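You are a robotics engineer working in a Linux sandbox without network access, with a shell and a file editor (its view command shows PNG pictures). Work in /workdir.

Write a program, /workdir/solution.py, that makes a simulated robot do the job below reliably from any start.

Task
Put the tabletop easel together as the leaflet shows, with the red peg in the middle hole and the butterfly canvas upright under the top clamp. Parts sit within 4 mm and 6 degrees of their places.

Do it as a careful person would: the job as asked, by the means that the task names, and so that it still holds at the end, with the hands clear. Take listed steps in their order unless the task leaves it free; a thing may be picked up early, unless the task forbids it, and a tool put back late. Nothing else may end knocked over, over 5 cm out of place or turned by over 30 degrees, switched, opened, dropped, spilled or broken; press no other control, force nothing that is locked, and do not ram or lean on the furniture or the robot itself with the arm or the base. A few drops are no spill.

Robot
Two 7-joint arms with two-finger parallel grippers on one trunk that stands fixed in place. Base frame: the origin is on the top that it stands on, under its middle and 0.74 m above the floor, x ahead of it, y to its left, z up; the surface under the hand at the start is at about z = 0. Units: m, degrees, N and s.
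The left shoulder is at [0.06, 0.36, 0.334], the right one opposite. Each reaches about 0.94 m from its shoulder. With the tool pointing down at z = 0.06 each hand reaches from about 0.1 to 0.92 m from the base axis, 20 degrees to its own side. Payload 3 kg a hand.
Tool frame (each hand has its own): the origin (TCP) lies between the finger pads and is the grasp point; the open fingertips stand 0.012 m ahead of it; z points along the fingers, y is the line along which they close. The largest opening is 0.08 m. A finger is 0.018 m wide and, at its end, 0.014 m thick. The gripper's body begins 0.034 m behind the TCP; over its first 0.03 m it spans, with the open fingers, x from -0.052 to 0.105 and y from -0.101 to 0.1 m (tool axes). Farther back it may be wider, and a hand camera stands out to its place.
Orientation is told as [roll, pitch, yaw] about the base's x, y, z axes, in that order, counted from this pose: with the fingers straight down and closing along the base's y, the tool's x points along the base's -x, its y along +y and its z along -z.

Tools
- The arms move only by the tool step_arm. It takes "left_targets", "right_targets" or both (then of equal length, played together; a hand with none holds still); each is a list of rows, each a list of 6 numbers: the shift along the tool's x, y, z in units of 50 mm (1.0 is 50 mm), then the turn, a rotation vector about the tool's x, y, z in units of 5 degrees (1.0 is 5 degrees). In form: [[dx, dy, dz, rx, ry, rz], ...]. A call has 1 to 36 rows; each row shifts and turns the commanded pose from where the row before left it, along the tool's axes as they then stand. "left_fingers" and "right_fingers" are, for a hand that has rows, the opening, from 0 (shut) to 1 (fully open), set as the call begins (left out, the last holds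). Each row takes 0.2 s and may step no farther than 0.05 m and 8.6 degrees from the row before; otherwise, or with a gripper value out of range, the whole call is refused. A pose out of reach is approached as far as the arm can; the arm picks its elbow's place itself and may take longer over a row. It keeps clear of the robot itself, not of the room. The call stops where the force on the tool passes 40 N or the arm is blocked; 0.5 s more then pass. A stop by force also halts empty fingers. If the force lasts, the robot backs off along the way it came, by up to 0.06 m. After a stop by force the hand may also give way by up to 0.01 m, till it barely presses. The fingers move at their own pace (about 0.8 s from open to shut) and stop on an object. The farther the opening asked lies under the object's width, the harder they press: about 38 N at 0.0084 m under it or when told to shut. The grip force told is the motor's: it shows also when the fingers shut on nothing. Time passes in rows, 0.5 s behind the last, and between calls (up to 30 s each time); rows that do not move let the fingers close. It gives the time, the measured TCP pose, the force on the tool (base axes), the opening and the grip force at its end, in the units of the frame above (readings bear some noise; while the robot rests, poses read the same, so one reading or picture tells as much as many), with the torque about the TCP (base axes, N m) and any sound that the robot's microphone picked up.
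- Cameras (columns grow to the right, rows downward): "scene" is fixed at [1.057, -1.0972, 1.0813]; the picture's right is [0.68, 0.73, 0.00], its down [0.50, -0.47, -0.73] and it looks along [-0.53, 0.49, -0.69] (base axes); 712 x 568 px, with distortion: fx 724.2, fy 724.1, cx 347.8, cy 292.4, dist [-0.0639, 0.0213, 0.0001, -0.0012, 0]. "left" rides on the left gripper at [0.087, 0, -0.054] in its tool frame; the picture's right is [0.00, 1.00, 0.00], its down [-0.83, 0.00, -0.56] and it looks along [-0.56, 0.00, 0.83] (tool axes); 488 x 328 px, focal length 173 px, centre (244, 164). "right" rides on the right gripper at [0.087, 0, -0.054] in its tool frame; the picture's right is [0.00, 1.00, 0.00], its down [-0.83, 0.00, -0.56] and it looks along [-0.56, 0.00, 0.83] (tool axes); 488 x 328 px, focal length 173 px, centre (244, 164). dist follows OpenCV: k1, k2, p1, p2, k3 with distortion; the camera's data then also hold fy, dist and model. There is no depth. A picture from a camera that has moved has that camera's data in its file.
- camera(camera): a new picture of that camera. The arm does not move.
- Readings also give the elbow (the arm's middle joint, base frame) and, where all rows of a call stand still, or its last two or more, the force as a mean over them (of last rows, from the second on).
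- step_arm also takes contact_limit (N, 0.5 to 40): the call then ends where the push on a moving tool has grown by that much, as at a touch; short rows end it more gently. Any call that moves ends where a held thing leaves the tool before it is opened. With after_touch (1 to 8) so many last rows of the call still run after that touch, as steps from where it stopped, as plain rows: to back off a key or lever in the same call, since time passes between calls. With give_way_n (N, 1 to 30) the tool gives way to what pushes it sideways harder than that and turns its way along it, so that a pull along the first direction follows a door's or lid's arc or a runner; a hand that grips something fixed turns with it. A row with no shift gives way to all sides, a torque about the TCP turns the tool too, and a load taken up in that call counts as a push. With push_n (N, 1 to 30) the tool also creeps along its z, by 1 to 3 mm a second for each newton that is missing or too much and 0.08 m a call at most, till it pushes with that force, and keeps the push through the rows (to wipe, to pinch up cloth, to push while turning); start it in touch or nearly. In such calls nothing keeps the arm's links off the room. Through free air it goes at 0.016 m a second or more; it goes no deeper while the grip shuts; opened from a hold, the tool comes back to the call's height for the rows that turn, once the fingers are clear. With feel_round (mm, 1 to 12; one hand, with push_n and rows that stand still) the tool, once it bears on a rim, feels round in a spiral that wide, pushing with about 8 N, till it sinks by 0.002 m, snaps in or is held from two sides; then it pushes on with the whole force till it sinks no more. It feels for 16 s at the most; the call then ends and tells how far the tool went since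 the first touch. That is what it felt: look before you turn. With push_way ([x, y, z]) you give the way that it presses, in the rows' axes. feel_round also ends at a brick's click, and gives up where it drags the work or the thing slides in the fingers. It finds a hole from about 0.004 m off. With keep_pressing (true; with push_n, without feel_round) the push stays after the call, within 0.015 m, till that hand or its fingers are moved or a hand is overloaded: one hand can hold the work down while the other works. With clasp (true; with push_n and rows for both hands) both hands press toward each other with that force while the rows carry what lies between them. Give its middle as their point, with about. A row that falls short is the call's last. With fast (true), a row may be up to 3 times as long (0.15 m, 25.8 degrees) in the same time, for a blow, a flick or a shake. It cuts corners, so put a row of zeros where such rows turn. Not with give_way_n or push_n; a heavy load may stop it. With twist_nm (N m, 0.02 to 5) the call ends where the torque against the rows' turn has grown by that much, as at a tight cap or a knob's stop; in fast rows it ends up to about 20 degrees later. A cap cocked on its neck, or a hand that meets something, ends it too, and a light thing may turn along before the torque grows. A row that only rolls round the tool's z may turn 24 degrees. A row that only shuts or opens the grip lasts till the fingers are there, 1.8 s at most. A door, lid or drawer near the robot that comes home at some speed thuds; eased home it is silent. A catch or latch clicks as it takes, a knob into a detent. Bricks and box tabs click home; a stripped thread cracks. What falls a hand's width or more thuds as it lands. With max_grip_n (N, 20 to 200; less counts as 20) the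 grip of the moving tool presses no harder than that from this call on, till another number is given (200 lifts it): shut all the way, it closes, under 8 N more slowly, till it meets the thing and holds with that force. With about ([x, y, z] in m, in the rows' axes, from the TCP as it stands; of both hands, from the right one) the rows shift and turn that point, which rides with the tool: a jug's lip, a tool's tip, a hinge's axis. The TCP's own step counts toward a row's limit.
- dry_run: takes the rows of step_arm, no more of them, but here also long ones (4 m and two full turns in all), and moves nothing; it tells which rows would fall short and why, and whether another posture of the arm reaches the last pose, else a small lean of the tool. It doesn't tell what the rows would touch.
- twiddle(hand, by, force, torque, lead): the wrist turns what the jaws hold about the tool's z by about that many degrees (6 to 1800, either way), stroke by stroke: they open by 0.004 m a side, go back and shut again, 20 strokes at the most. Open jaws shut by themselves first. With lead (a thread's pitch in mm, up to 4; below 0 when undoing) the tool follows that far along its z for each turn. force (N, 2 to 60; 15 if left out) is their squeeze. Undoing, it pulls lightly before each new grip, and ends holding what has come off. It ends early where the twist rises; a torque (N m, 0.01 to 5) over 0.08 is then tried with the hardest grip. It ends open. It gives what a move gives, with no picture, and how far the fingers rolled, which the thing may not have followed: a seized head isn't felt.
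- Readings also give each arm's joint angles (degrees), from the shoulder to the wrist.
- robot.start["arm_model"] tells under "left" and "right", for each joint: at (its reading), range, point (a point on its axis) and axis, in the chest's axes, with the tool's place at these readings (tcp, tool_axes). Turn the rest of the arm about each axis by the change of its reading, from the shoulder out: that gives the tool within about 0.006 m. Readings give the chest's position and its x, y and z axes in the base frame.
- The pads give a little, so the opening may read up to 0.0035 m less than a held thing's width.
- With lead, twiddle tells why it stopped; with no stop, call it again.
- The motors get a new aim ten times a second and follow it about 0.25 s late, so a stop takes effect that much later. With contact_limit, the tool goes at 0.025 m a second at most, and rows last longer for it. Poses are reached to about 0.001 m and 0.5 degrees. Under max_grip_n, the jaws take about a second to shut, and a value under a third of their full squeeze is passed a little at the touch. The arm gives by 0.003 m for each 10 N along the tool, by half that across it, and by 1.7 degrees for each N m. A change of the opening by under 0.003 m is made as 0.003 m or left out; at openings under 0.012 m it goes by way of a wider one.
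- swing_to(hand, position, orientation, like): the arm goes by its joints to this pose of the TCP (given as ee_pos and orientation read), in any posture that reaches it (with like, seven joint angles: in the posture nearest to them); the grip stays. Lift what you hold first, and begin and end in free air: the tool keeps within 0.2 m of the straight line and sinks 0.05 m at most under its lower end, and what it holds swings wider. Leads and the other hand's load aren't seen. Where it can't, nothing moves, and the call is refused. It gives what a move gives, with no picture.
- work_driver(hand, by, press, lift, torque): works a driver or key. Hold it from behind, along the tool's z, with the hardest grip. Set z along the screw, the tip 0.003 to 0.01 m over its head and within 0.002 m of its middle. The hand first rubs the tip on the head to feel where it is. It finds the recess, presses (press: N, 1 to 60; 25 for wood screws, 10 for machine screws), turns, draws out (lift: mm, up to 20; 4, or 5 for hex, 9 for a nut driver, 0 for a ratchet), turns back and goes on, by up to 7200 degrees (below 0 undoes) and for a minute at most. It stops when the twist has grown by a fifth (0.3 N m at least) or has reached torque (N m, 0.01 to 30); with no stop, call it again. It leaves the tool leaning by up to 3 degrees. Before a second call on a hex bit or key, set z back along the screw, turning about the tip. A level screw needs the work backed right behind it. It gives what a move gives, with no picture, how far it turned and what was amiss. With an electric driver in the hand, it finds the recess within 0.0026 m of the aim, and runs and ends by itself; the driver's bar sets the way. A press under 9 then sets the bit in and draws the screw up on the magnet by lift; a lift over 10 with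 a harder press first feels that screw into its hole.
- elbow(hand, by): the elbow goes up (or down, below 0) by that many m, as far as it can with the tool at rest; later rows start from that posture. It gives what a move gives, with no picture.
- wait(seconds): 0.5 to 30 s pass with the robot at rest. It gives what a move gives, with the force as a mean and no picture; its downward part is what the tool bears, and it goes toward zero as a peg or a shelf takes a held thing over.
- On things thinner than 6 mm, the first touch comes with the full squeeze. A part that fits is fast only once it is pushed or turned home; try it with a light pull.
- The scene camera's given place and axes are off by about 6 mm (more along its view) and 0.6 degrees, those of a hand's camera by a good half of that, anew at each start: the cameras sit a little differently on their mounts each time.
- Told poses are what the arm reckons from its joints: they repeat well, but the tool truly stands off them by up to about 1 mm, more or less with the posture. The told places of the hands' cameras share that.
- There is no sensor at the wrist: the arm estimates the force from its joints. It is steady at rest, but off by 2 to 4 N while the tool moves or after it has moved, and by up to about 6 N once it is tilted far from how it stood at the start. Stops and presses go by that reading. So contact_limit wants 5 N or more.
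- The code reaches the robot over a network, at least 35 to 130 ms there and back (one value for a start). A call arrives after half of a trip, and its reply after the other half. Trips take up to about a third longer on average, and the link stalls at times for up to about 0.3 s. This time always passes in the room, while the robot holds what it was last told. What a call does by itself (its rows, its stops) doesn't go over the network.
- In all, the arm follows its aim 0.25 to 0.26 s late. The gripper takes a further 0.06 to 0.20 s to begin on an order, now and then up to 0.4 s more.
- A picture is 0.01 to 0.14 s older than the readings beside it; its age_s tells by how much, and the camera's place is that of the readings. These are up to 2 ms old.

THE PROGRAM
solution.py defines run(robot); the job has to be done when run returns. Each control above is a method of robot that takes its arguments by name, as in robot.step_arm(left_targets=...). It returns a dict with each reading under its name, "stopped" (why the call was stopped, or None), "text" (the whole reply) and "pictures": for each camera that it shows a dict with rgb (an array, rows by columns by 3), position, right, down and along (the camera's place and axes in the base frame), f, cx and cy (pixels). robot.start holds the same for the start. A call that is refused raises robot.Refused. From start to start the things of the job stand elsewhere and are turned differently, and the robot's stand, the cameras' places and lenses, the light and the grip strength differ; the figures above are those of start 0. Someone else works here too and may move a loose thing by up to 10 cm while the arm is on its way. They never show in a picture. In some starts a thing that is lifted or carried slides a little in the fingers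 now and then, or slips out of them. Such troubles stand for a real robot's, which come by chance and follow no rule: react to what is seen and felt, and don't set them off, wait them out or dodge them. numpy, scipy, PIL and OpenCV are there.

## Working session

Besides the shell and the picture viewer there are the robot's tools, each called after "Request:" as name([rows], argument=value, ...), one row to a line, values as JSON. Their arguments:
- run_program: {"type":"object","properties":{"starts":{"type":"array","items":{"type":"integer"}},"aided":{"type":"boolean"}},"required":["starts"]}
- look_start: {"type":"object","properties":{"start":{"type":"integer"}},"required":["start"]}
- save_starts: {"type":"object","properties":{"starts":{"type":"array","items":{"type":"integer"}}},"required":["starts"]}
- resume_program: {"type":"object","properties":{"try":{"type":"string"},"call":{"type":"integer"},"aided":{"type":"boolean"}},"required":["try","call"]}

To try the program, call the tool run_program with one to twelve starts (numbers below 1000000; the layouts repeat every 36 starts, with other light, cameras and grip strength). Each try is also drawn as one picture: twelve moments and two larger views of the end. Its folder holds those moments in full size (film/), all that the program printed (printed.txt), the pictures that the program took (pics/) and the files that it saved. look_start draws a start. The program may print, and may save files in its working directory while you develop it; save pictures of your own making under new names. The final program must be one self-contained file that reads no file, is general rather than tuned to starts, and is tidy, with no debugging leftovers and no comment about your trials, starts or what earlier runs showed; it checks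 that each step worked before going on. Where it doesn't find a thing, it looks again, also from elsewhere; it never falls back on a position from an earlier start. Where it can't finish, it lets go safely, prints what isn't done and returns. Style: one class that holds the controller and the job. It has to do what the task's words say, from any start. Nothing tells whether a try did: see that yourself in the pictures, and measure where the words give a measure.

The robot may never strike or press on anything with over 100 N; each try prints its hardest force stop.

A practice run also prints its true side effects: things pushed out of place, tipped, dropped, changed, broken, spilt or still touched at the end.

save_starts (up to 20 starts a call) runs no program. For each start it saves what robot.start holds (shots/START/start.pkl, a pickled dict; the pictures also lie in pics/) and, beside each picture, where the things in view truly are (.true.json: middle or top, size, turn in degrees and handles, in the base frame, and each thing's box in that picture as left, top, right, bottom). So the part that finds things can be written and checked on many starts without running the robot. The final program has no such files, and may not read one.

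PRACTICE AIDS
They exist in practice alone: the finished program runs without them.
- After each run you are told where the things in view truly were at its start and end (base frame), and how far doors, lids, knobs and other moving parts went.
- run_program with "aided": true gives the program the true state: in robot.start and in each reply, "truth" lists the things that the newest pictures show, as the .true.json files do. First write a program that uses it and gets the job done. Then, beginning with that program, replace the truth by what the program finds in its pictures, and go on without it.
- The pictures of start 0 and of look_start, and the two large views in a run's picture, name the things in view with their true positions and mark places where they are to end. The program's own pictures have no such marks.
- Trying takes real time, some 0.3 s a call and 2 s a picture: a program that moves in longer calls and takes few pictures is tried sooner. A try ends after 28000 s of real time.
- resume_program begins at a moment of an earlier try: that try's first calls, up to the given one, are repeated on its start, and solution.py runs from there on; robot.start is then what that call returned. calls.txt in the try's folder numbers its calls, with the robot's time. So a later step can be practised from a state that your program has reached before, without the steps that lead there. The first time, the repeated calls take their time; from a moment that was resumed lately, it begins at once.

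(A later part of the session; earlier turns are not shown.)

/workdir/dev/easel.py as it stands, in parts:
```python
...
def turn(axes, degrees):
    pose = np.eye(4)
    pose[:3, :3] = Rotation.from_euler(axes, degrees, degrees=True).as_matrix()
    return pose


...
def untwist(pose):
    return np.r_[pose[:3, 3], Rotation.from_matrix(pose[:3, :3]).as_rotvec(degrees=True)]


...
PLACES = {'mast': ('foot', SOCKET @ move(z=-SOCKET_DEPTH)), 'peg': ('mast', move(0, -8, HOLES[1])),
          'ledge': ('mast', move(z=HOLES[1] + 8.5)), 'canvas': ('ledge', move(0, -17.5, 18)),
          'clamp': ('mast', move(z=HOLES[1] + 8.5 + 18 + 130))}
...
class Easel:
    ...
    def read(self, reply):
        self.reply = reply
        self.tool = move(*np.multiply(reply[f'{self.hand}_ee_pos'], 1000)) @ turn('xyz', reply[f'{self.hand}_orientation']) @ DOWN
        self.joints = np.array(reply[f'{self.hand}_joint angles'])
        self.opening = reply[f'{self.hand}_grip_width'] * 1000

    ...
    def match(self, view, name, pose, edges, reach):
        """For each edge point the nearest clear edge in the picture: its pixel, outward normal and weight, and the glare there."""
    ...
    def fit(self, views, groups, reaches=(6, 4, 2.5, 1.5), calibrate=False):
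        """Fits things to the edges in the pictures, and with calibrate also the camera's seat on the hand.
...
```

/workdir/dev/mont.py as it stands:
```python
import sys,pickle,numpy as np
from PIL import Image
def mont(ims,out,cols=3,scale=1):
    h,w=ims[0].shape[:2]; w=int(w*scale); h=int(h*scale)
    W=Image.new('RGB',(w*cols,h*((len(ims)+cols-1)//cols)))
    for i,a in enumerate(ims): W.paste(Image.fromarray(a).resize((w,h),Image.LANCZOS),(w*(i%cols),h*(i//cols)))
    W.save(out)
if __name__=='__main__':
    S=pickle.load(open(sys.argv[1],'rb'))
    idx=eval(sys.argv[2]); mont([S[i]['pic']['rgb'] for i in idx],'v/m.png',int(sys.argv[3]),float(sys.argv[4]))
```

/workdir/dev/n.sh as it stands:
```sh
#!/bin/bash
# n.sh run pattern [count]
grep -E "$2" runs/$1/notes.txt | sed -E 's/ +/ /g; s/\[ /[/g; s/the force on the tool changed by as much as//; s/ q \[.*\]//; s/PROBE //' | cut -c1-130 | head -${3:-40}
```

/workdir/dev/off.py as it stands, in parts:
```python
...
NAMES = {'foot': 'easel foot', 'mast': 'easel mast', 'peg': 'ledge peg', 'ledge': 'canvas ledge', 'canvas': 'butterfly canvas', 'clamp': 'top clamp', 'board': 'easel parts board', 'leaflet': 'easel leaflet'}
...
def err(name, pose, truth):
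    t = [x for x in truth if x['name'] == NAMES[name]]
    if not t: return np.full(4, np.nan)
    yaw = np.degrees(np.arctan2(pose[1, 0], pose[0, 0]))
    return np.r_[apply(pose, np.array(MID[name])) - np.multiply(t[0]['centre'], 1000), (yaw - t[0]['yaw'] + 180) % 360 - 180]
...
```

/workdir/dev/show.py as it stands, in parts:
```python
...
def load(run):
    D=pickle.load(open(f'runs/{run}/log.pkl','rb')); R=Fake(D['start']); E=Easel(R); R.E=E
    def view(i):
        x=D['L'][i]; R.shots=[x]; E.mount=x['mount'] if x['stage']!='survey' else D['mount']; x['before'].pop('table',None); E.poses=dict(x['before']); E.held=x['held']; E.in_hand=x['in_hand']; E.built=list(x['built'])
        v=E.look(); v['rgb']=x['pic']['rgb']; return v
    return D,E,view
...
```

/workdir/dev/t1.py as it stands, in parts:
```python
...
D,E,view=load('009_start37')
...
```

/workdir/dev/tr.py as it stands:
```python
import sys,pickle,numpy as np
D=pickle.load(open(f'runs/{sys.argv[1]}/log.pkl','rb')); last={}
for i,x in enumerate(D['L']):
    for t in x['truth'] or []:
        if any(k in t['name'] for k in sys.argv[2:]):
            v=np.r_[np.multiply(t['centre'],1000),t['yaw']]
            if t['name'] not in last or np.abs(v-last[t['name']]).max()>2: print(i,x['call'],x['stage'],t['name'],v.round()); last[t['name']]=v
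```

View /workdir/v/m.png

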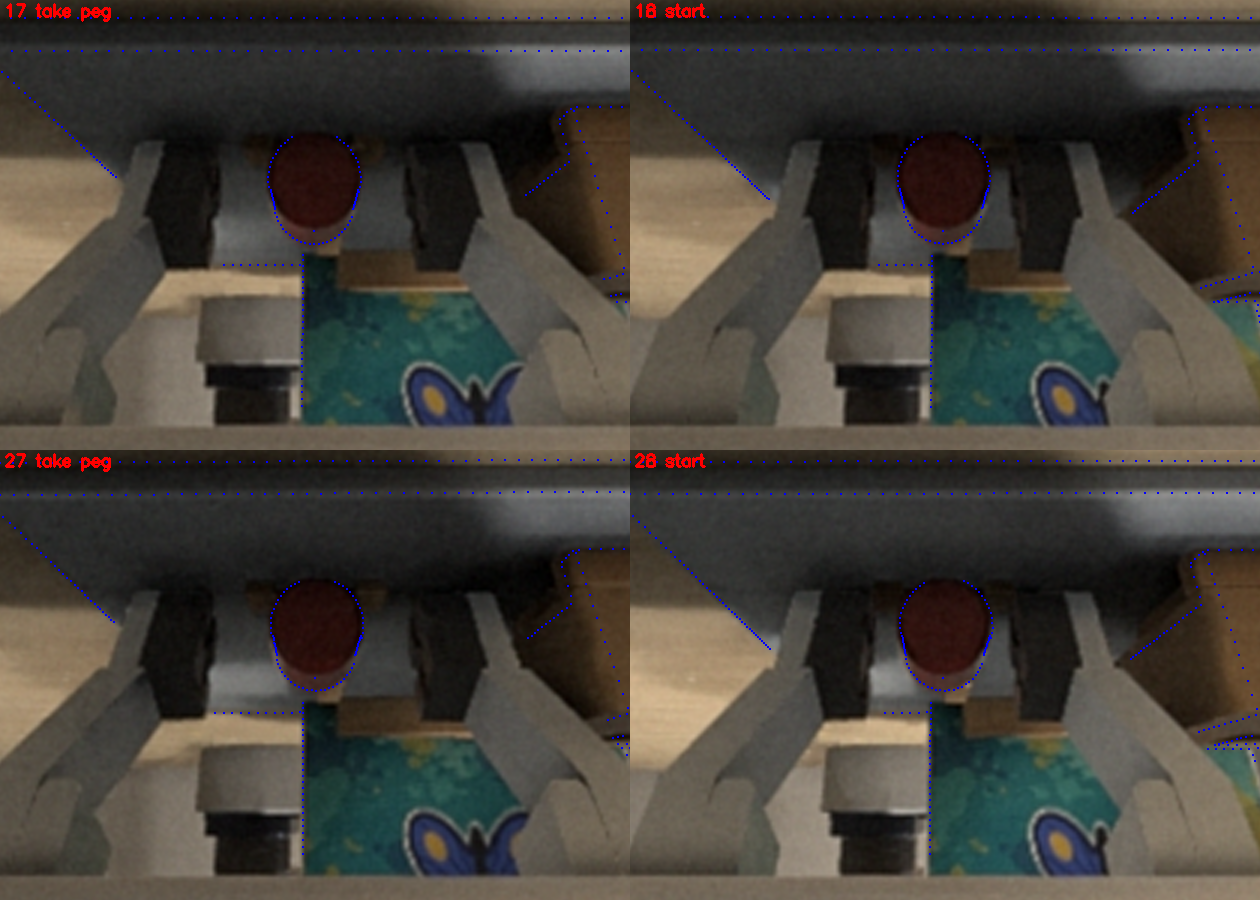

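```bash
cd /workdir; dev/n.sh 051_start101 'TROUBLE|DROP|tip|slid |load|lower|put (peg|ledge)\] (re)?fit' 90 | awk -F'[[ ]' '$2>100 && $2<345'
```

```text
[111 measure_load] load 0.59 0.75
[111 measure_load] slid [-0.8 -0.5 1. -0.1 -1.3 -0. ] 0.75
[116 put mast] lower 28.050705906276498 [-0.7 -0.6 28.1] False
[117 put mast] lower 8 [-1. 0.2 7.9] False
[118 put mast] lower -9 [-0.1 1. 0.8] True
[140 measure_load] slid [0.3 -0.5 5.4 0. 0. 0. ] 0.62
[140 put peg] fit v [36] 0.69 foot+mast [0.4 0.4 -0.2 -0. -0.1 -0.2]
[140 put peg] fit v [36] 0.83 mast [-0. 0. 0. -0.6 0.2 0.6]
[142 put peg] fit v [37] 0.47 mast [-0.7 -0. -0.4 -0. -0. 0. ]
[145 put peg] fit v [38] 0.32 foot+mast [-0.8 -2.3 1.5 1. -0.2 -0.8]
[145 put peg] tip [1.4 8.7 0.6] 0.32
[146 put peg] TROUBLE the peg did not go into its place
[154 measure_load] slid [-0. 0.1 -0.1 -0. 0. -0. ] 0.76
[154 put peg] fit v [40] 0.41 foot+mast [-2.8 -0.4 0.3 0. 0. -0.2]
[154 put peg] refit v [40] 0.70 foot+mast [-1.3 5.9 -0.1 0. -0. -1.5]
[154 put peg] fit v [40] 0.88 mast [-0. 0. 0. -0.2 0.1 -0.2]
[156 put peg] fit v [41] 0.50 mast [-0.5 -0. -0.3 -0. -0. 0. ]
[159 put peg] fit v [42] 0.33 foot+mast [-0.9 -1.9 1.5 1. -0.2 -0.8]
[159 put peg] tip [1.7 7.9 0.3] 0.33
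[160 put peg] TROUBLE the peg did not go into its place
[191 measure_load] slid [0. -0.5 -0.3 0. 0. 0. ] 0.60
[191 put peg] fit v [47] 0.42 foot+mast [0.9 0.5 0.4 -0. -0.1 2. ]
[191 put peg] refit v [47] 0.62 foot+mast [2.6 8.2 -0.3 -0. -0. 1.7]
[191 put peg] fit v [47] 0.84 mast [-0. 0. 0. -1.5 0.6 0.1]
[193 put peg] fit v [48] 0.50 mast [-0.4 -0. 0.2 -0. -0. 0. ]
[196 put peg] fit v [49] 0.52 foot+mast [-0.6 -1.6 1.3 0.4 -0.2 -0. ]
[196 put peg] tip [-0.3 8.4 0.5] 0.52
[198 put peg] fit v [50] 0.49 foot+mast [-0.5 -0.5 0.8 0.4 -0.1 -0.1]
[198 put peg] tip [-0.2 18.1 1.3] 0.49
[217 measure_load] load 0.77 0.79
[217 measure_load] slid [0.5 0. 1. -0.2 -0.1 0.1] 0.77
[217 put ledge] fit v [55] 0.39 foot+mast+peg [-0.2 -1.9 -0.2 0.1 -0. 1.6]
[217 put ledge] refit v [55] 0.57 foot+mast+peg [3. -6.6 0.1 0. -0.1 4.4]
[217 put ledge] fit v [55] 0.66 mast+peg [0. 0. -0. -0. -0.1 -1.4]
[219 put ledge] lower 185.50000000000006 [0.6 0. 195.2] True
[220 put ledge] lower 185.50000000000006 [0.2 0.6 190.4] True
[221 put ledge] lower 185.50000000000006 [-0.2 -0.4 187.5] False
[223 put ledge] lower 5 [1.7 0.1 5.3] False
[224 put ledge] lower -10 [1.5 0.1 -10. ] False
[226 put ledge] TROUBLE the ledge did not go into its place
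[233 measure_load] load 0.07 0.14
[233 measure_load] load 0.07 0.24
[233 measure_load] slid [-5.4 0.6 3.3 0.2 39.9 -0.9] 0.24
[233 measure_load] TROUBLE the ledge has shifted in the fingers
[252 put ledge] TROUBLE the ledge slipped out of the fingers
[279 take ledge] TROUBLE the ledge slipped out of the fingers
[311 measure_load] load 0.75 0.77
[311 measure_load] slid [0.1 0. 0. -0. -0.2 0.2] 0.75
[311 put ledge] fit v [82] 0.51 foot+mast+peg [-1.5 1.2 -0.1 0.1 -0.1 1.6]
[311 put ledge] refit v [82] 0.52 foot+mast+peg [-1.1 1.3 -0.1 0.1 -0.1 2. ]
[311 put ledge] fit v [82] 0.58 mast+peg [0. 0. -0. 0. -0.1 -1. ]
[313 put ledge] lower 185.49999999999994 [0.4 -0.4 195.4] True
[314 put ledge] lower 185.49999999999994 [1.1 0.6 188.3] False
[316 put ledge] lower 5 [0.3 0.9 1.9] False
[317 put ledge] lower -10 [0.4 0.3 -11.9] False
[319 put ledge] TROUBLE the ledge did not go into its place
[326 measure_load] load 0.04 0.10
[326 measure_load] load 0.04 0.16
[326 measure_load] slid [0.3 0.6 0. -0. 0.1 0. ] 0.04
[326 measure_load] TROUBLE the ledge has shifted in the fingers
[343 take ledge] TROUBLE the ledge is not where it was
```

```bash
cd /workdir; python3 dev/show.py 051_start101 "[55,82,37,38]" 2 2 "(80,400,60,320)"; python3 dev/tr.py 051_start101 foot mast peg ledge | head -40; grep -E "mount|survey 0" runs/051_start101/notes.txt
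```

```text
0 4 survey easel foot [ 270. -538.   35. -120.]
0 4 survey easel mast [ 297. -171.   21. -168.]
0 4 survey ledge peg [340. -39.  15. 102.]
0 4 survey canvas ledge [ 419. -310.   19.  -52.]
6 21 take foot easel foot [ 269. -602.   35. -122.]
17 54 start easel foot [ 325. -683.   35. -164.]
27 91 stand_foot easel foot [ 353. -695.   35. -170.]
31 111 put mast easel mast [ 396. -756.  242. -168.]
32 121 release mast easel mast [ 363. -746.  169. -169.]
36 140 put peg ledge peg [ 386. -685.  165. -159.]
37 142 put peg ledge peg [ 367. -699.  137. -159.]
38 145 put peg easel foot [ 354. -698.   42. -169.]
38 145 put peg easel mast [ 366. -760.  171. -169.]
38 145 put peg ledge peg [ 357. -715.  117. -159.]
39 147 start easel foot [ 356. -700.   35. -171.]
39 147 start easel mast [ 364. -751.  169. -171.]
39 147 start ledge peg [ 352. -696.  121. -159.]
40 154 put peg ledge peg [ 402. -679.  185. -159.]
41 156 put peg ledge peg [ 372. -706.  137. -160.]
42 159 put peg easel foot [ 357. -704.   41. -171.]
42 159 put peg easel mast [ 366. -764.  171. -171.]
42 159 put peg ledge peg [ 358. -720.  117. -160.]
43 161 start easel foot [ 355. -709.   35. -169.]
43 161 start easel mast [ 364. -760.  169. -169.]
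43 161 start ledge peg [ 355. -700.  121. -160.]
44 175 take peg ledge peg [340. -39.  15. 102.]
47 191 put peg ledge peg [ 392. -692.  171. -161.]
48 193 put peg ledge peg [ 370. -717.  138. -158.]
49 196 put peg ledge peg [ 359. -731.  117. -158.]
50 198 put peg ledge peg [ 361. -742.  114. -158.]
55 217 put ledge canvas ledge [ 350. -712.  354. -169.]
56 227 start easel mast [ 367. -760.  169. -169.]
56 227 start ledge peg [ 362. -740.  114. -161.]
56 227 start canvas ledge [ 348. -810.  381.  175.]
57 233 put ledge canvas ledge [ 324. -706.  411.  175.]
59 245 take ledge canvas ledge [ 412. -302.   19.  -49.]
62 253 start canvas ledge [ 409. -365.   16.  -61.]
82 311 put ledge canvas ledge [ 349. -707.  354. -166.]
83 320 start canvas ledge [ 351. -810.  381.  173.]
84 326 put ledge canvas ledge [ 324. -708.  412.  172.]
[17 survey] PROBE survey 0.77
[17 survey] mount [ 83.7  -1.2 -51.5 -26.5 -26.3  86.9]
```

View /workdir/v/m.png

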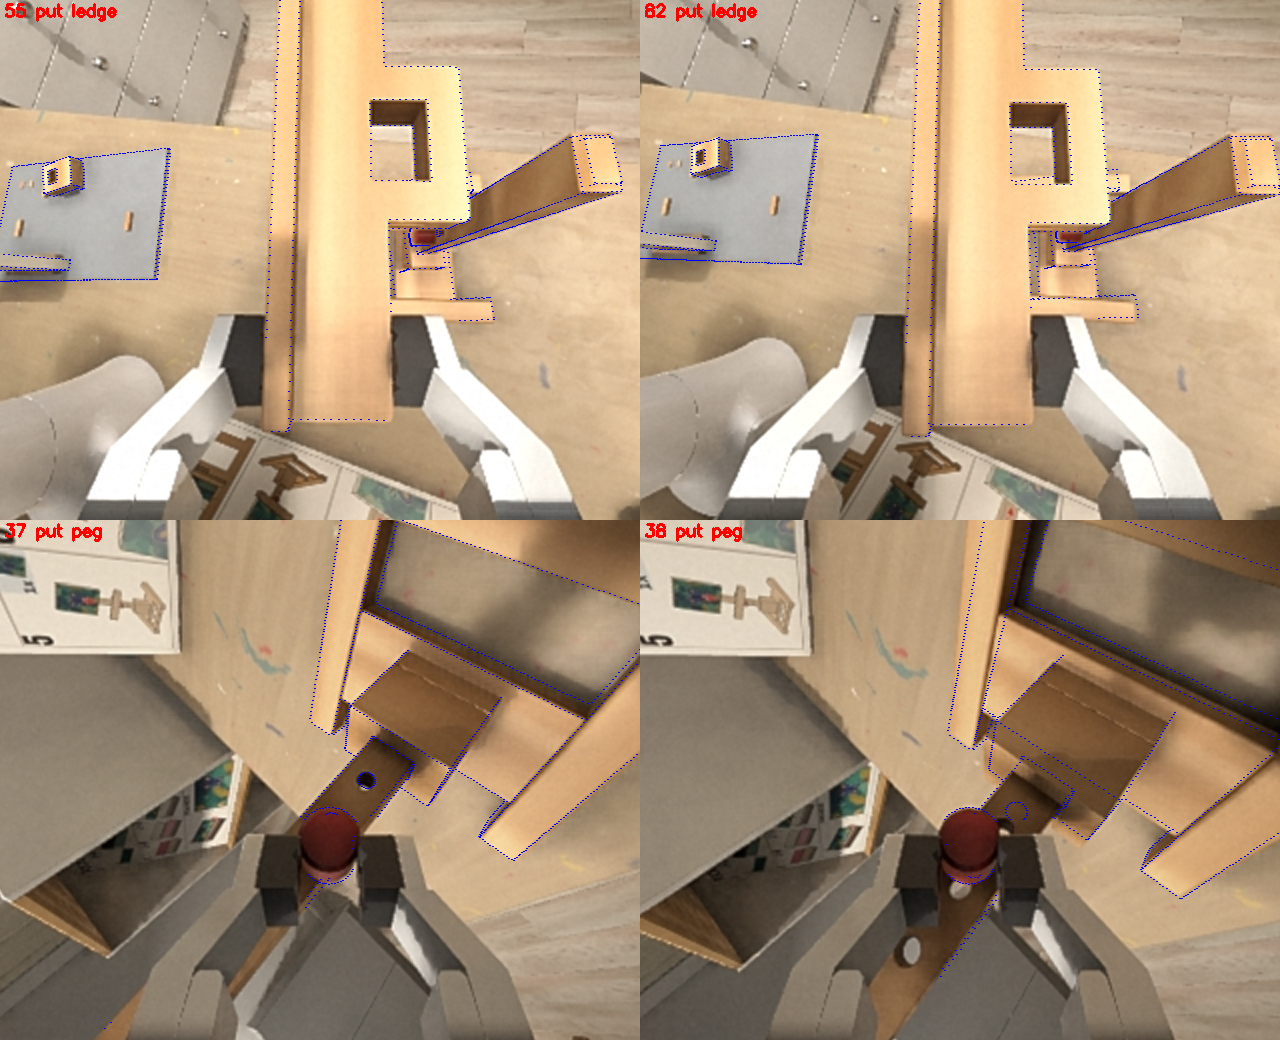

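```bash
cd /workdir; cat > dev/t66.py <<'E'
from show import *
import re
for r in sys.argv[1:]:
    D=pickle.load(open(f'runs/{r}/log.pkl','rb')); L=D['L']; last={}
    for i,l in enumerate(L):
        for t in l['truth'] or []: last[t['name']]=t
        if l['stage'].startswith('put ') and l['held'] and 'after' in l and l['held'] in l['after'] and l['held']!='mast':
            A=l['after']; h=l['held']; seen={t['name'] for t in l['truth'] or []}
            nxt=[t for m in L[i:i+2] for t in m['truth'] or [] if t['name']=='easel mast']
            print(r[4:],i,h,err(h,A[h],list(last.values())),'mast',err('mast',A['mast'],list(last.values())) if 'mast' in A else '', NAMES['mast'] in seen, 'foot',err('foot',A['foot'],list(last.values())) if 'foot' in A else '', 'lean',untwist(inv(A['foot']@PLACES['mast'][1])@A['mast'])[3:] if 'mast' in A else '')
E
python3 dev/t66.py 051_start101 051_start106 051_start103 049_start91 049_start86
```

```text
start101 36 peg [ 0.3 -0.4  1.9 -0.4] mast [-0.6 -1.7 -0.5 -0.1] True foot [-0.  -1.4 -0.2 -0.4] lean [-0.8  0.2  0.4]
start101 40 peg [ 0.2 -0.8  0.8  0.4] mast [-0.7 -2.8 -1.1  0.2] True foot [-0.7 -2.  -0.1  0.1] lean [-1.1  0.3  0.2]
start101 47 peg [ 0.5 -0.4  0.2  0.6] mast [-1.  -5.3 -2.6 -0.1] True foot [-0.9 -1.5 -0.3 -0.2] lean [-2.5  0.9  0.3]
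start101 55 ledge [-0.1 -0.4  0.2 -0.1] mast [-0.2  2.3 -2.3  3. ] True foot [-4.9  5.   0.1  4.2] lean [-2.6  0.9 -1. ]
start101 57 ledge [ 25.9  -6.4 -56.8  15.9] mast  True foot  lean 
start101 82 ledge [ 0.2 -0.1  0.6 -0.1] mast [ 0.   2.  -2.5  3.6] True foot [-3.5  4.  -0.1  6.1] lean [-2.5  0.9 -2.4]
start101 84 ledge [ 25.2   0.9 -57.4  21.9] mast  True foot  lean 
start101 98 ledge [-0.6  0.7 -0.1 -0.2] mast [-0.2  2.2 -2.4  2.3] True foot [-4.1  4.6 -0.1  5.6] lean [-2.5  0.5 -2.3]
start101 114 canvas [-0.4 -0.3  0.4 -0.2] mast [-1.   0.1 -2.   0.3] True foot [-3.9  1.8 -0.   2.5] lean [-1.7 -0.  -2.3]
start101 119 clamp [-1.2 -0.2 -0.9  0.4] mast [-0.8  0.9 -1.1 -0.6] True foot [-0.6  2.7  0.8 -0.5] lean [-1.6 -0.1 -0.1]
start106 27 peg [-0.  -1.3  0.4 -0.1] mast [-0.5 -0.9 -0.3  0.6] True foot [-0.6 -0.4  0.2  0.3] lean [-0.9  0.1  0.3]
start106 35 ledge [-0.2 -0.9 -0.  -0.4] mast [-0.1 -0.4 -1.9  0.6] True foot [ 0.3  0.8 -0.2  0.5] lean [-1.4  0.3  0.2]
start106 60 canvas [0.2 0.1 0.2 0.4] mast [-0.5  0.4 -1.2  0.4] True foot [-0.8  1.2  0.5  0.5] lean [-1.2  0.1 -0. ]
start106 65 clamp [-1.4  0.2 -1.4  1.2] mast [-0.   1.  -1.   0.2] True foot [0.6 1.6 0.6 0. ] lean [-1.2  0.1  0.2]
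start106 67 clamp [-1.3  0.4 -2.3  1.4] mast [  25.5 -152.4  117.3  -15.1] True foot [-3.9  0.  -0.  -3.3] lean [-1.2  0.1  0.2]
start106 77 clamp [-0.8  0.6 -0.9  0.8] mast [  27.8 -161.4  117.2  -15.4] True foot [-1.4 -9.  -0.1 -3.6] lean [-1.2  0.1  0.2]
start106 79 clamp [-1.  -0.  -0.2  1.2] mast [  28.9 -168.3  117.2  -14.5] True foot [ -1.1 -16.   -0.1  -2.7] lean [-1.2  0.1  0.2]
start106 90 clamp [ 0.5  0.7  1.2 -0.1] mast [  28.3 -146.7  117.3  -13.3] True foot [-2.8  5.5 -0.  -1.5] lean [-1.2  0.1  0.2]
start106 92 clamp [0.3 0.2 0.9 0.3] mast [  29.  -168.2  117.4  -14.9] True foot [ -0.6 -15.8   0.1  -3.1] lean [-1.2  0.1  0.2]
start106 102 clamp [-0.1  0.2  1.  -0.2] mast [  24.2 -145.5  117.3  -16.4] True foot [-4.   7.1  0.1 -4.6] lean [-1.2  0.1  0.2]
start106 104 clamp [0.1 0.5 0.6 0.3] mast [  29.  -160.7  117.2  -15.3] True foot [-0.3 -8.3 -0.1 -3.5] lean [-1.2  0.1  0.2]
start106 115 clamp [0.2 0.6 1.  0.1] mast [  26.4 -147.1  117.3  -15.5] True foot [-2.6  5.4 -0.  -3.7] lean [-1.2  0.1  0.2]
start106 117 clamp [0.5 0.  0.3 0.3] mast [  31.1 -169.6  117.3  -13.8] True foot [  0.4 -17.3   0.   -2. ] lean [-1.2  0.1  0.2]
start106 128 clamp [ 0.5 -0.2  0.1  0.3] mast [  31.7 -150.3  117.2  -11.8] True foot [-0.8  1.6 -0.1  0. ] lean [-1.2  0.1  0.2]
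start106 130 clamp [-0.1  0.7  0.   0.3] mast [  31.5 -166.7  117.2  -13.6] True foot [  0.7 -14.5  -0.   -1.8] lean [-1.2  0.1  0.2]
start103 37 peg [ -1.1   0.3   0.7 -14.5] mast [-0.9 -2.2 -0.7  0.5] True foot [-0.8 -1.4 -0.3  0.2] lean [-1.   0.1  0.4]
start103 55 ledge [ 0.7  1.   0.4 -0.3] mast [-0.2  0.  -0.6  1.6] True foot [-1.3  0.5 -0.   1.9] lean [-1.1  0.2 -0.3]
start103 60 canvas [-0.6  0.5  0.9 -0.2] mast [ 0.5 -0.1 -0.6  0.1] True foot [-0.4  0.4 -0.1  0.3] lean [-1.   0.  -0.2]
start103 65 clamp [-0.1  0.7  0.4 -0.5] mast [-0.5  0.6 -0.1  0.3] True foot [0.1 1.  0.3 0.3] lean [-1.  0.  0.]
start91 18 peg [ 0.1 -0.2  0.8 -0.4] mast [-0.3 -1.1 -0.3  0.1] True foot [-0.8 -0.7 -0.1 -0. ] lean [-0.7  0.1  0.1]
start91 26 ledge [-0.3  0.1  0.7 -0.4] mast [-0.2  0.4 -0.6  0.2] True foot [-1.6  0.9 -0.1  0.8] lean [-0.9  0.2 -0.6]
start91 31 canvas [-0.8  1.1 -0.3  0. ] mast [-1.1  0.7 -0.5  0.2] True foot [-1.2  1.1  0.1  0.4] lean [-0.8  0.4 -0.1]
start91 36 clamp [-1.  -0.7 -0.1  0.2] mast [-0.4  0.8 -0.5  0.5] True foot [ 0.3  1.3 -0.   0.1] lean [-0.8  0.4  0.4]
start86 18 peg [ 0.7  0.6  1.5 -0.1] mast [-0.1  0.2  1.3  0.6] True foot [ 0.3 -1.4  0.6  0.3] lean [-0.  -0.4  0.3]
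start86 36 ledge [-0.6 -0.5 -0.3 -0.2] mast [-0.4 -1.5  0.1  0.5] True foot [-1.  -1.9  0.4  0.2] lean [-0.3 -0.2  0.3]
start86 41 canvas [-0.4  2.1 -0.   0.4] mast [-0.4  1.  -0.4  0.4] True foot [-0.3  0.4 -0.1  0.1] lean [-0.3 -0.4  0.2]
start86 46 clamp [-0.8  2.5 -0.1 -0.2] mast [-1.4  1.2  0.3  0.5] True foot [-1.2  0.4  0.5 -0.1] lean [-0.3 -0.4  0.6]
```

```bash
cd /workdir; cat > dev/t67.py <<'E'
from show import *
import re
from multiprocessing import Pool
def job(r):
    try: D,E,view=load(r)
    except Exception: return []
    notes=open(f'runs/{r}/notes.txt').read().split('\n'); out=[]
    for i,l in enumerate(D['L']):
        if l['stage']=='put '+sys.argv[1] and l['held']:
            v=view(i); n=l['held']; ld={n:E.tool@E.in_hand}; row=[]
            for slack,pit in (((1,1,1,.5,1,.5),0),((3,1,3,1,6,1),0),((3,1,3,1,6,1),-5),((3,1,3,1,6,1),5)):
                g=E.tool@turn('y',pit)
                p,s=E.fit([v],[({n:g@E.in_hand},g,slack)],(4,3,2.5,2,1.5,1.5)); u=untwist(inv(E.tool)@p[n]@inv(E.in_hand)); row.append(f'{u[0]:4.1f} {u[2]:4.1f} p{u[4]:4.1f} {s:.2f}')
            low=[m for m in notes if m and 'PROBE lower' in m and l['call']<int(m[1:].split()[0])<l['call']+9 and m.endswith('True')]
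            e=err(n,l['after'][n],l['truth'] or []) if 'after' in l else 0
            out.append(f"{r[1:3]}_{r[9:]} "+' | '.join(row)+' '+','.join(m.split(']')[-2].split()[-1] for m in low))
    return out
if __name__=='__main__':
    import glob
    for o in Pool(2).map(job,[r[5:] for r in sorted(glob.glob('runs/034*')+glob.glob('runs/049*')+glob.glob('runs/051*')+glob.glob('runs/030*'))]):
        for x in o[:1]: print(x)
E
OMP_NUM_THREADS=1 python3 dev/t67.py clamp; python3 dev/show.py 051_start106 "[65,66]" 2 2.5 "(120,380,60,300)"
```

```text
30_60  0.4 -0.1 p-0.3 0.68 |  0.4 -0.1 p-0.4 0.68 |  0.4 -0.1 p-0.5 0.67 |  0.4 -0.2 p-0.3 0.68 0.2
30_72  0.4  0.3 p 0.6 0.69 |  0.4  0.3 p 0.6 0.69 |  0.4  0.3 p 0.5 0.69 |  0.4  0.3 p 0.6 0.69 -1.8
30_73 -0.4  0.2 p-1.3 0.65 | -0.3  0.2 p-1.7 0.65 |  0.3 -0.3 p 1.1 0.77 |  0.3 -0.3 p 1.2 0.77 -0.8
30_74 -0.2 -0.1 p-0.8 0.74 | -0.1 -0.2 p-1.0 0.75 | -0.1 -0.1 p-1.0 0.74 | -0.2 -0.1 p-1.0 0.75 -0.9
30_75 -0.1  0.1 p-0.1 0.74 | -0.1  0.1 p-0.2 0.75 | -0.1  0.1 p-0.5 0.75 | -0.1  0.2 p 0.1 0.75 -0.2
34_76  0.1  0.5 p-1.0 0.78 |  0.2  0.5 p-1.2 0.78 |  0.2  0.5 p-1.3 0.78 |  0.2  0.5 p-1.2 0.77 -0.9
34_79  0.1  0.1 p 0.0 0.79 |  0.1  0.1 p 0.0 0.79 | -0.4  0.8 p-6.0 0.61 |  0.1  0.1 p 0.0 0.79 -0.9
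34_80  0.1  0.1 p-0.1 0.81 |  0.1  0.1 p-0.2 0.81 |  0.1  0.1 p-0.3 0.81 |  0.1  0.1 p-0.2 0.81 -0.4
34_81  0.3 -0.3 p-0.5 0.80 |  0.4 -0.3 p-0.6 0.80 |  0.4 -0.3 p-0.6 0.80 |  0.4 -0.3 p-0.6 0.81 -0.9
34_82  0.3 -0.3 p 0.2 0.82 |  0.3 -0.4 p 0.5 0.84 |  0.3 -0.4 p 0.4 0.83 |  0.4 -0.4 p 0.6 0.84 1.1
34_83  0.2 -0.0 p-0.6 0.72 |  0.3 -0.0 p-0.9 0.72 |  0.3 -0.1 p-1.0 0.72 |  0.2 -0.0 p-0.9 0.73 0.
49_85  0.3 -0.3 p 1.7 0.66 |  0.4 -0.4 p 2.2 0.68 |  0.1 -0.2 p 1.4 0.54 |  0.4 -0.5 p 2.3 0.69 -0.5
49_86  0.4 -0.0 p 1.1 0.78 |  0.4 -0.0 p 1.3 0.79 |  0.4 -0.0 p 1.2 0.79 |  0.4 -0.0 p 1.3 0.79 -0.5
49_91 -0.2  0.3 p 0.4 0.73 | -0.3  0.3 p 0.8 0.73 | -0.3  0.3 p 0.7 0.73 | -0.3  0.3 p 0.8 0.72 -0.3
51_101 -0.1  0.1 p-0.6 0.64 |  0.3  0.1 p-1.5 0.66 |  0.4 -0.3 p 1.2 0.71 |  0.4 -0.3 p 1.3 0.71 0.5
51_103  0.1  0.1 p 0.8 0.74 |  0.2  0.0 p 1.0 0.75 |  0.2  0.1 p 0.9 0.74 |  0.2  0.0 p 1.0 0.75 -0.
51_104  0.2 -0.0 p-1.2 0.60 |  0.4  0.0 p-2.3 0.62 |  0.8 -0.5 p 1.9 0.74 |  0.8 -0.6 p 1.9 0.74 -0.3
51_105 -0.1  0.0 p-1.4 0.66 |  0.1 -0.0 p-2.4 0.65 |  0.2 -0.0 p-2.5 0.65 |  0.1 -0.0 p-2.3 0.66 -0.8
51_106 -0.3  0.9 p-2.8 0.67 | -0.1  0.9 p-4.1 0.69 |  0.7 -0.1 p 2.4 0.78 |  0.7 -0.1 p 2.5 0.78 29.5,28.3,26.1
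51_107  0.4 -0.7 p 2.1 0.65 |  0.1 -0.8 p 3.5 0.71 |  0.2 -0.8 p 3.3 0.70 |  0.1 -0.8 p 3.6 0.71 0.7
```

View /workdir/v/m.png

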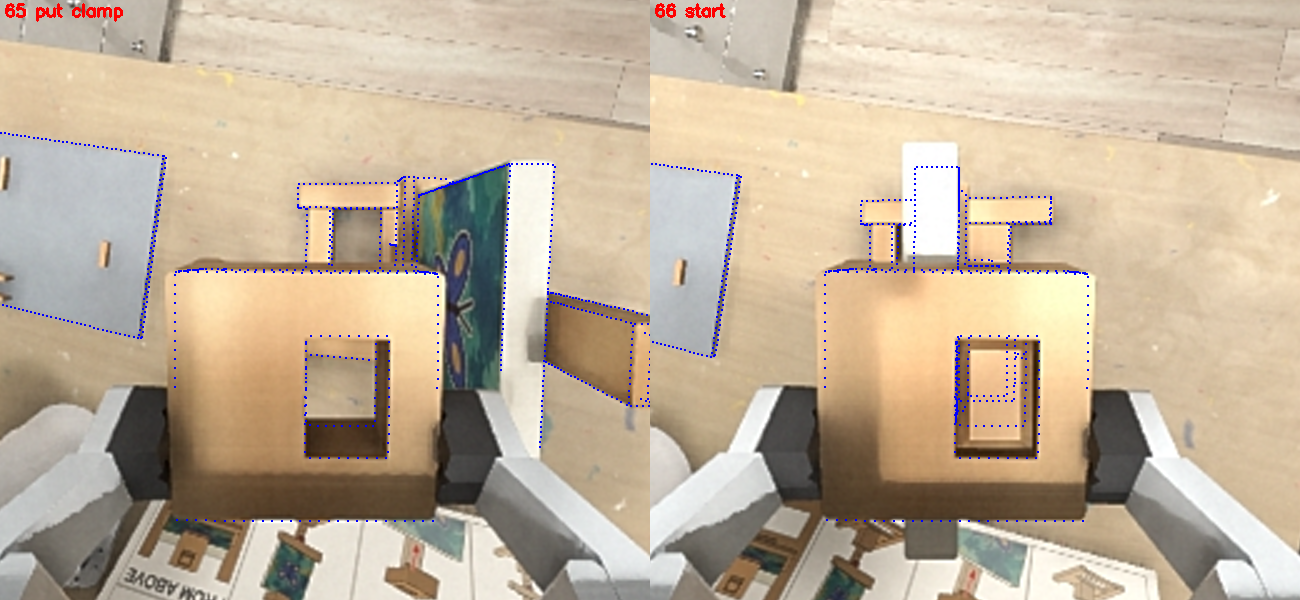

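```bash
cd /workdir; grep -H "PROBE lower" runs/0{26,30,34,48,49,51}_*/notes.txt | python3 -c "
import sys,re
n={}
for l in sys.stdin:
    m=re.match(r'runs/0(\d+)_start(\d+)/notes.txt:\[(\d+) (\w+ ?\w*)\] PROBE lower (\S+) \[(.*)\] (\w+)',l)
    h=float(m[6].split()[2]); k=m[4]; n[k]=n.get(k,0)+1
    if m[7]=='True' and h>3.5: print(f'{m[1]}_{m[2]}@{m[3]} {k[4:]} to{float(m[5]):.0f} h{h}',end='; ')
print(n)"; for p in ledge canvas mast; do echo $p; OMP_NUM_THREADS=1 python3 dev/t67.py $p | awk -F'|' '{n=split($1,a," "); s=a[n]; b=0; for(i=2;i<=4;i++){m=split($i,c," "); v=(i==4 && c[m]!~/^0\.[0-9][0-9]$/)?c[m-1]:c[m]; if(v>b)b=v}; if(b>s+0.025) print}'; done
```

```text
26_62@196 clamp to5 h20.1; 26_62@197 clamp to5 h11.3; 26_63@58 mast to26 h39.7; 26_63@59 mast to26 h39.7; 26_63@60 mast to26 h39.7; 26_64@58 mast to28 h40.7; 26_64@59 mast to28 h40.4; 26_64@60 mast to28 h40.4; 26_68@57 mast to27 h41.1; 26_68@58 mast to27 h41.1; 26_68@59 mast to27 h41.0; 26_71@32 d_foot to-4 h31.1; 26_71@33 d_foot to-4 h31.2; 26_71@34 d_foot to-4 h31.0; 34_77@113 ledge to186 h190.4; 34_78@354 ledge to5 h20.9; 48_85@35 d_foot to-4 h27.4; 48_85@36 d_foot to-4 h27.2; 48_85@37 d_foot to-4 h27.2; 48_85@160 mast to29 h39.6; 49_85@145 ledge to5 h22.2; 49_86@144 ledge to5 h20.6; 51_101@86 d_foot to-4 h28.9; 51_101@87 d_foot to-4 h28.9; 51_101@88 d_foot to-4 h28.8; 51_101@219 ledge to186 h195.2; 51_101@220 ledge to186 h190.4; 51_101@313 ledge to185 h195.4; 51_101@377 ledge to185 h194.4; 51_101@378 ledge to185 h191.5; 51_106@297 clamp to5 h29.5; 51_106@298 clamp to5 h28.3; 51_106@299 clamp to5 h26.1; 51_107@35 d_foot to-4 h21.2; 51_107@36 d_foot to-4 h20.8; 51_107@37 d_foot to-4 h20.4; {'stand_foot': 53, 'put mast': 130, 'put ledge': 138, 'put canvas': 32, 'put clamp': 96}
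ledge
34_77 -0.2 -0.0 p 0.2 0.68 | -0.3 -0.0 p 0.5 0.71 | -0.2 -0.0 p 0.4 0.71 | -0.3  0.0 p 0.5 0.71 190.4,-0.5
canvas
34_77 -0.0  0.4 p-0.2 0.22 |  0.4  0.4 p-0.7 0.25 | -0.5  0.4 p-3.3 0.36 | -0.2 -0.5 p 4.3 0.32 
mast
34_79  0.8  0.3 p-0.3 0.74 |  1.4 -1.1 p-0.6 0.77 |  1.7  0.2 p-7.7 0.26 |  1.5 -1.0 p 5.1 0.54 0.4
49_85 -0.0 -0.5 p 1.3 0.50 | -1.2  0.1 p 1.9 0.51 | -0.3 -0.7 p-4.1 0.74 | -1.4  0.3 p 2.0 0.51 -2.1
49_88  0.1 -0.1 p 0.5 0.46 | -0.6  0.2 p 0.8 0.48 |  0.3  0.7 p-4.7 0.49 | -1.0  0.4 p 1.0 0.46 0.1
```

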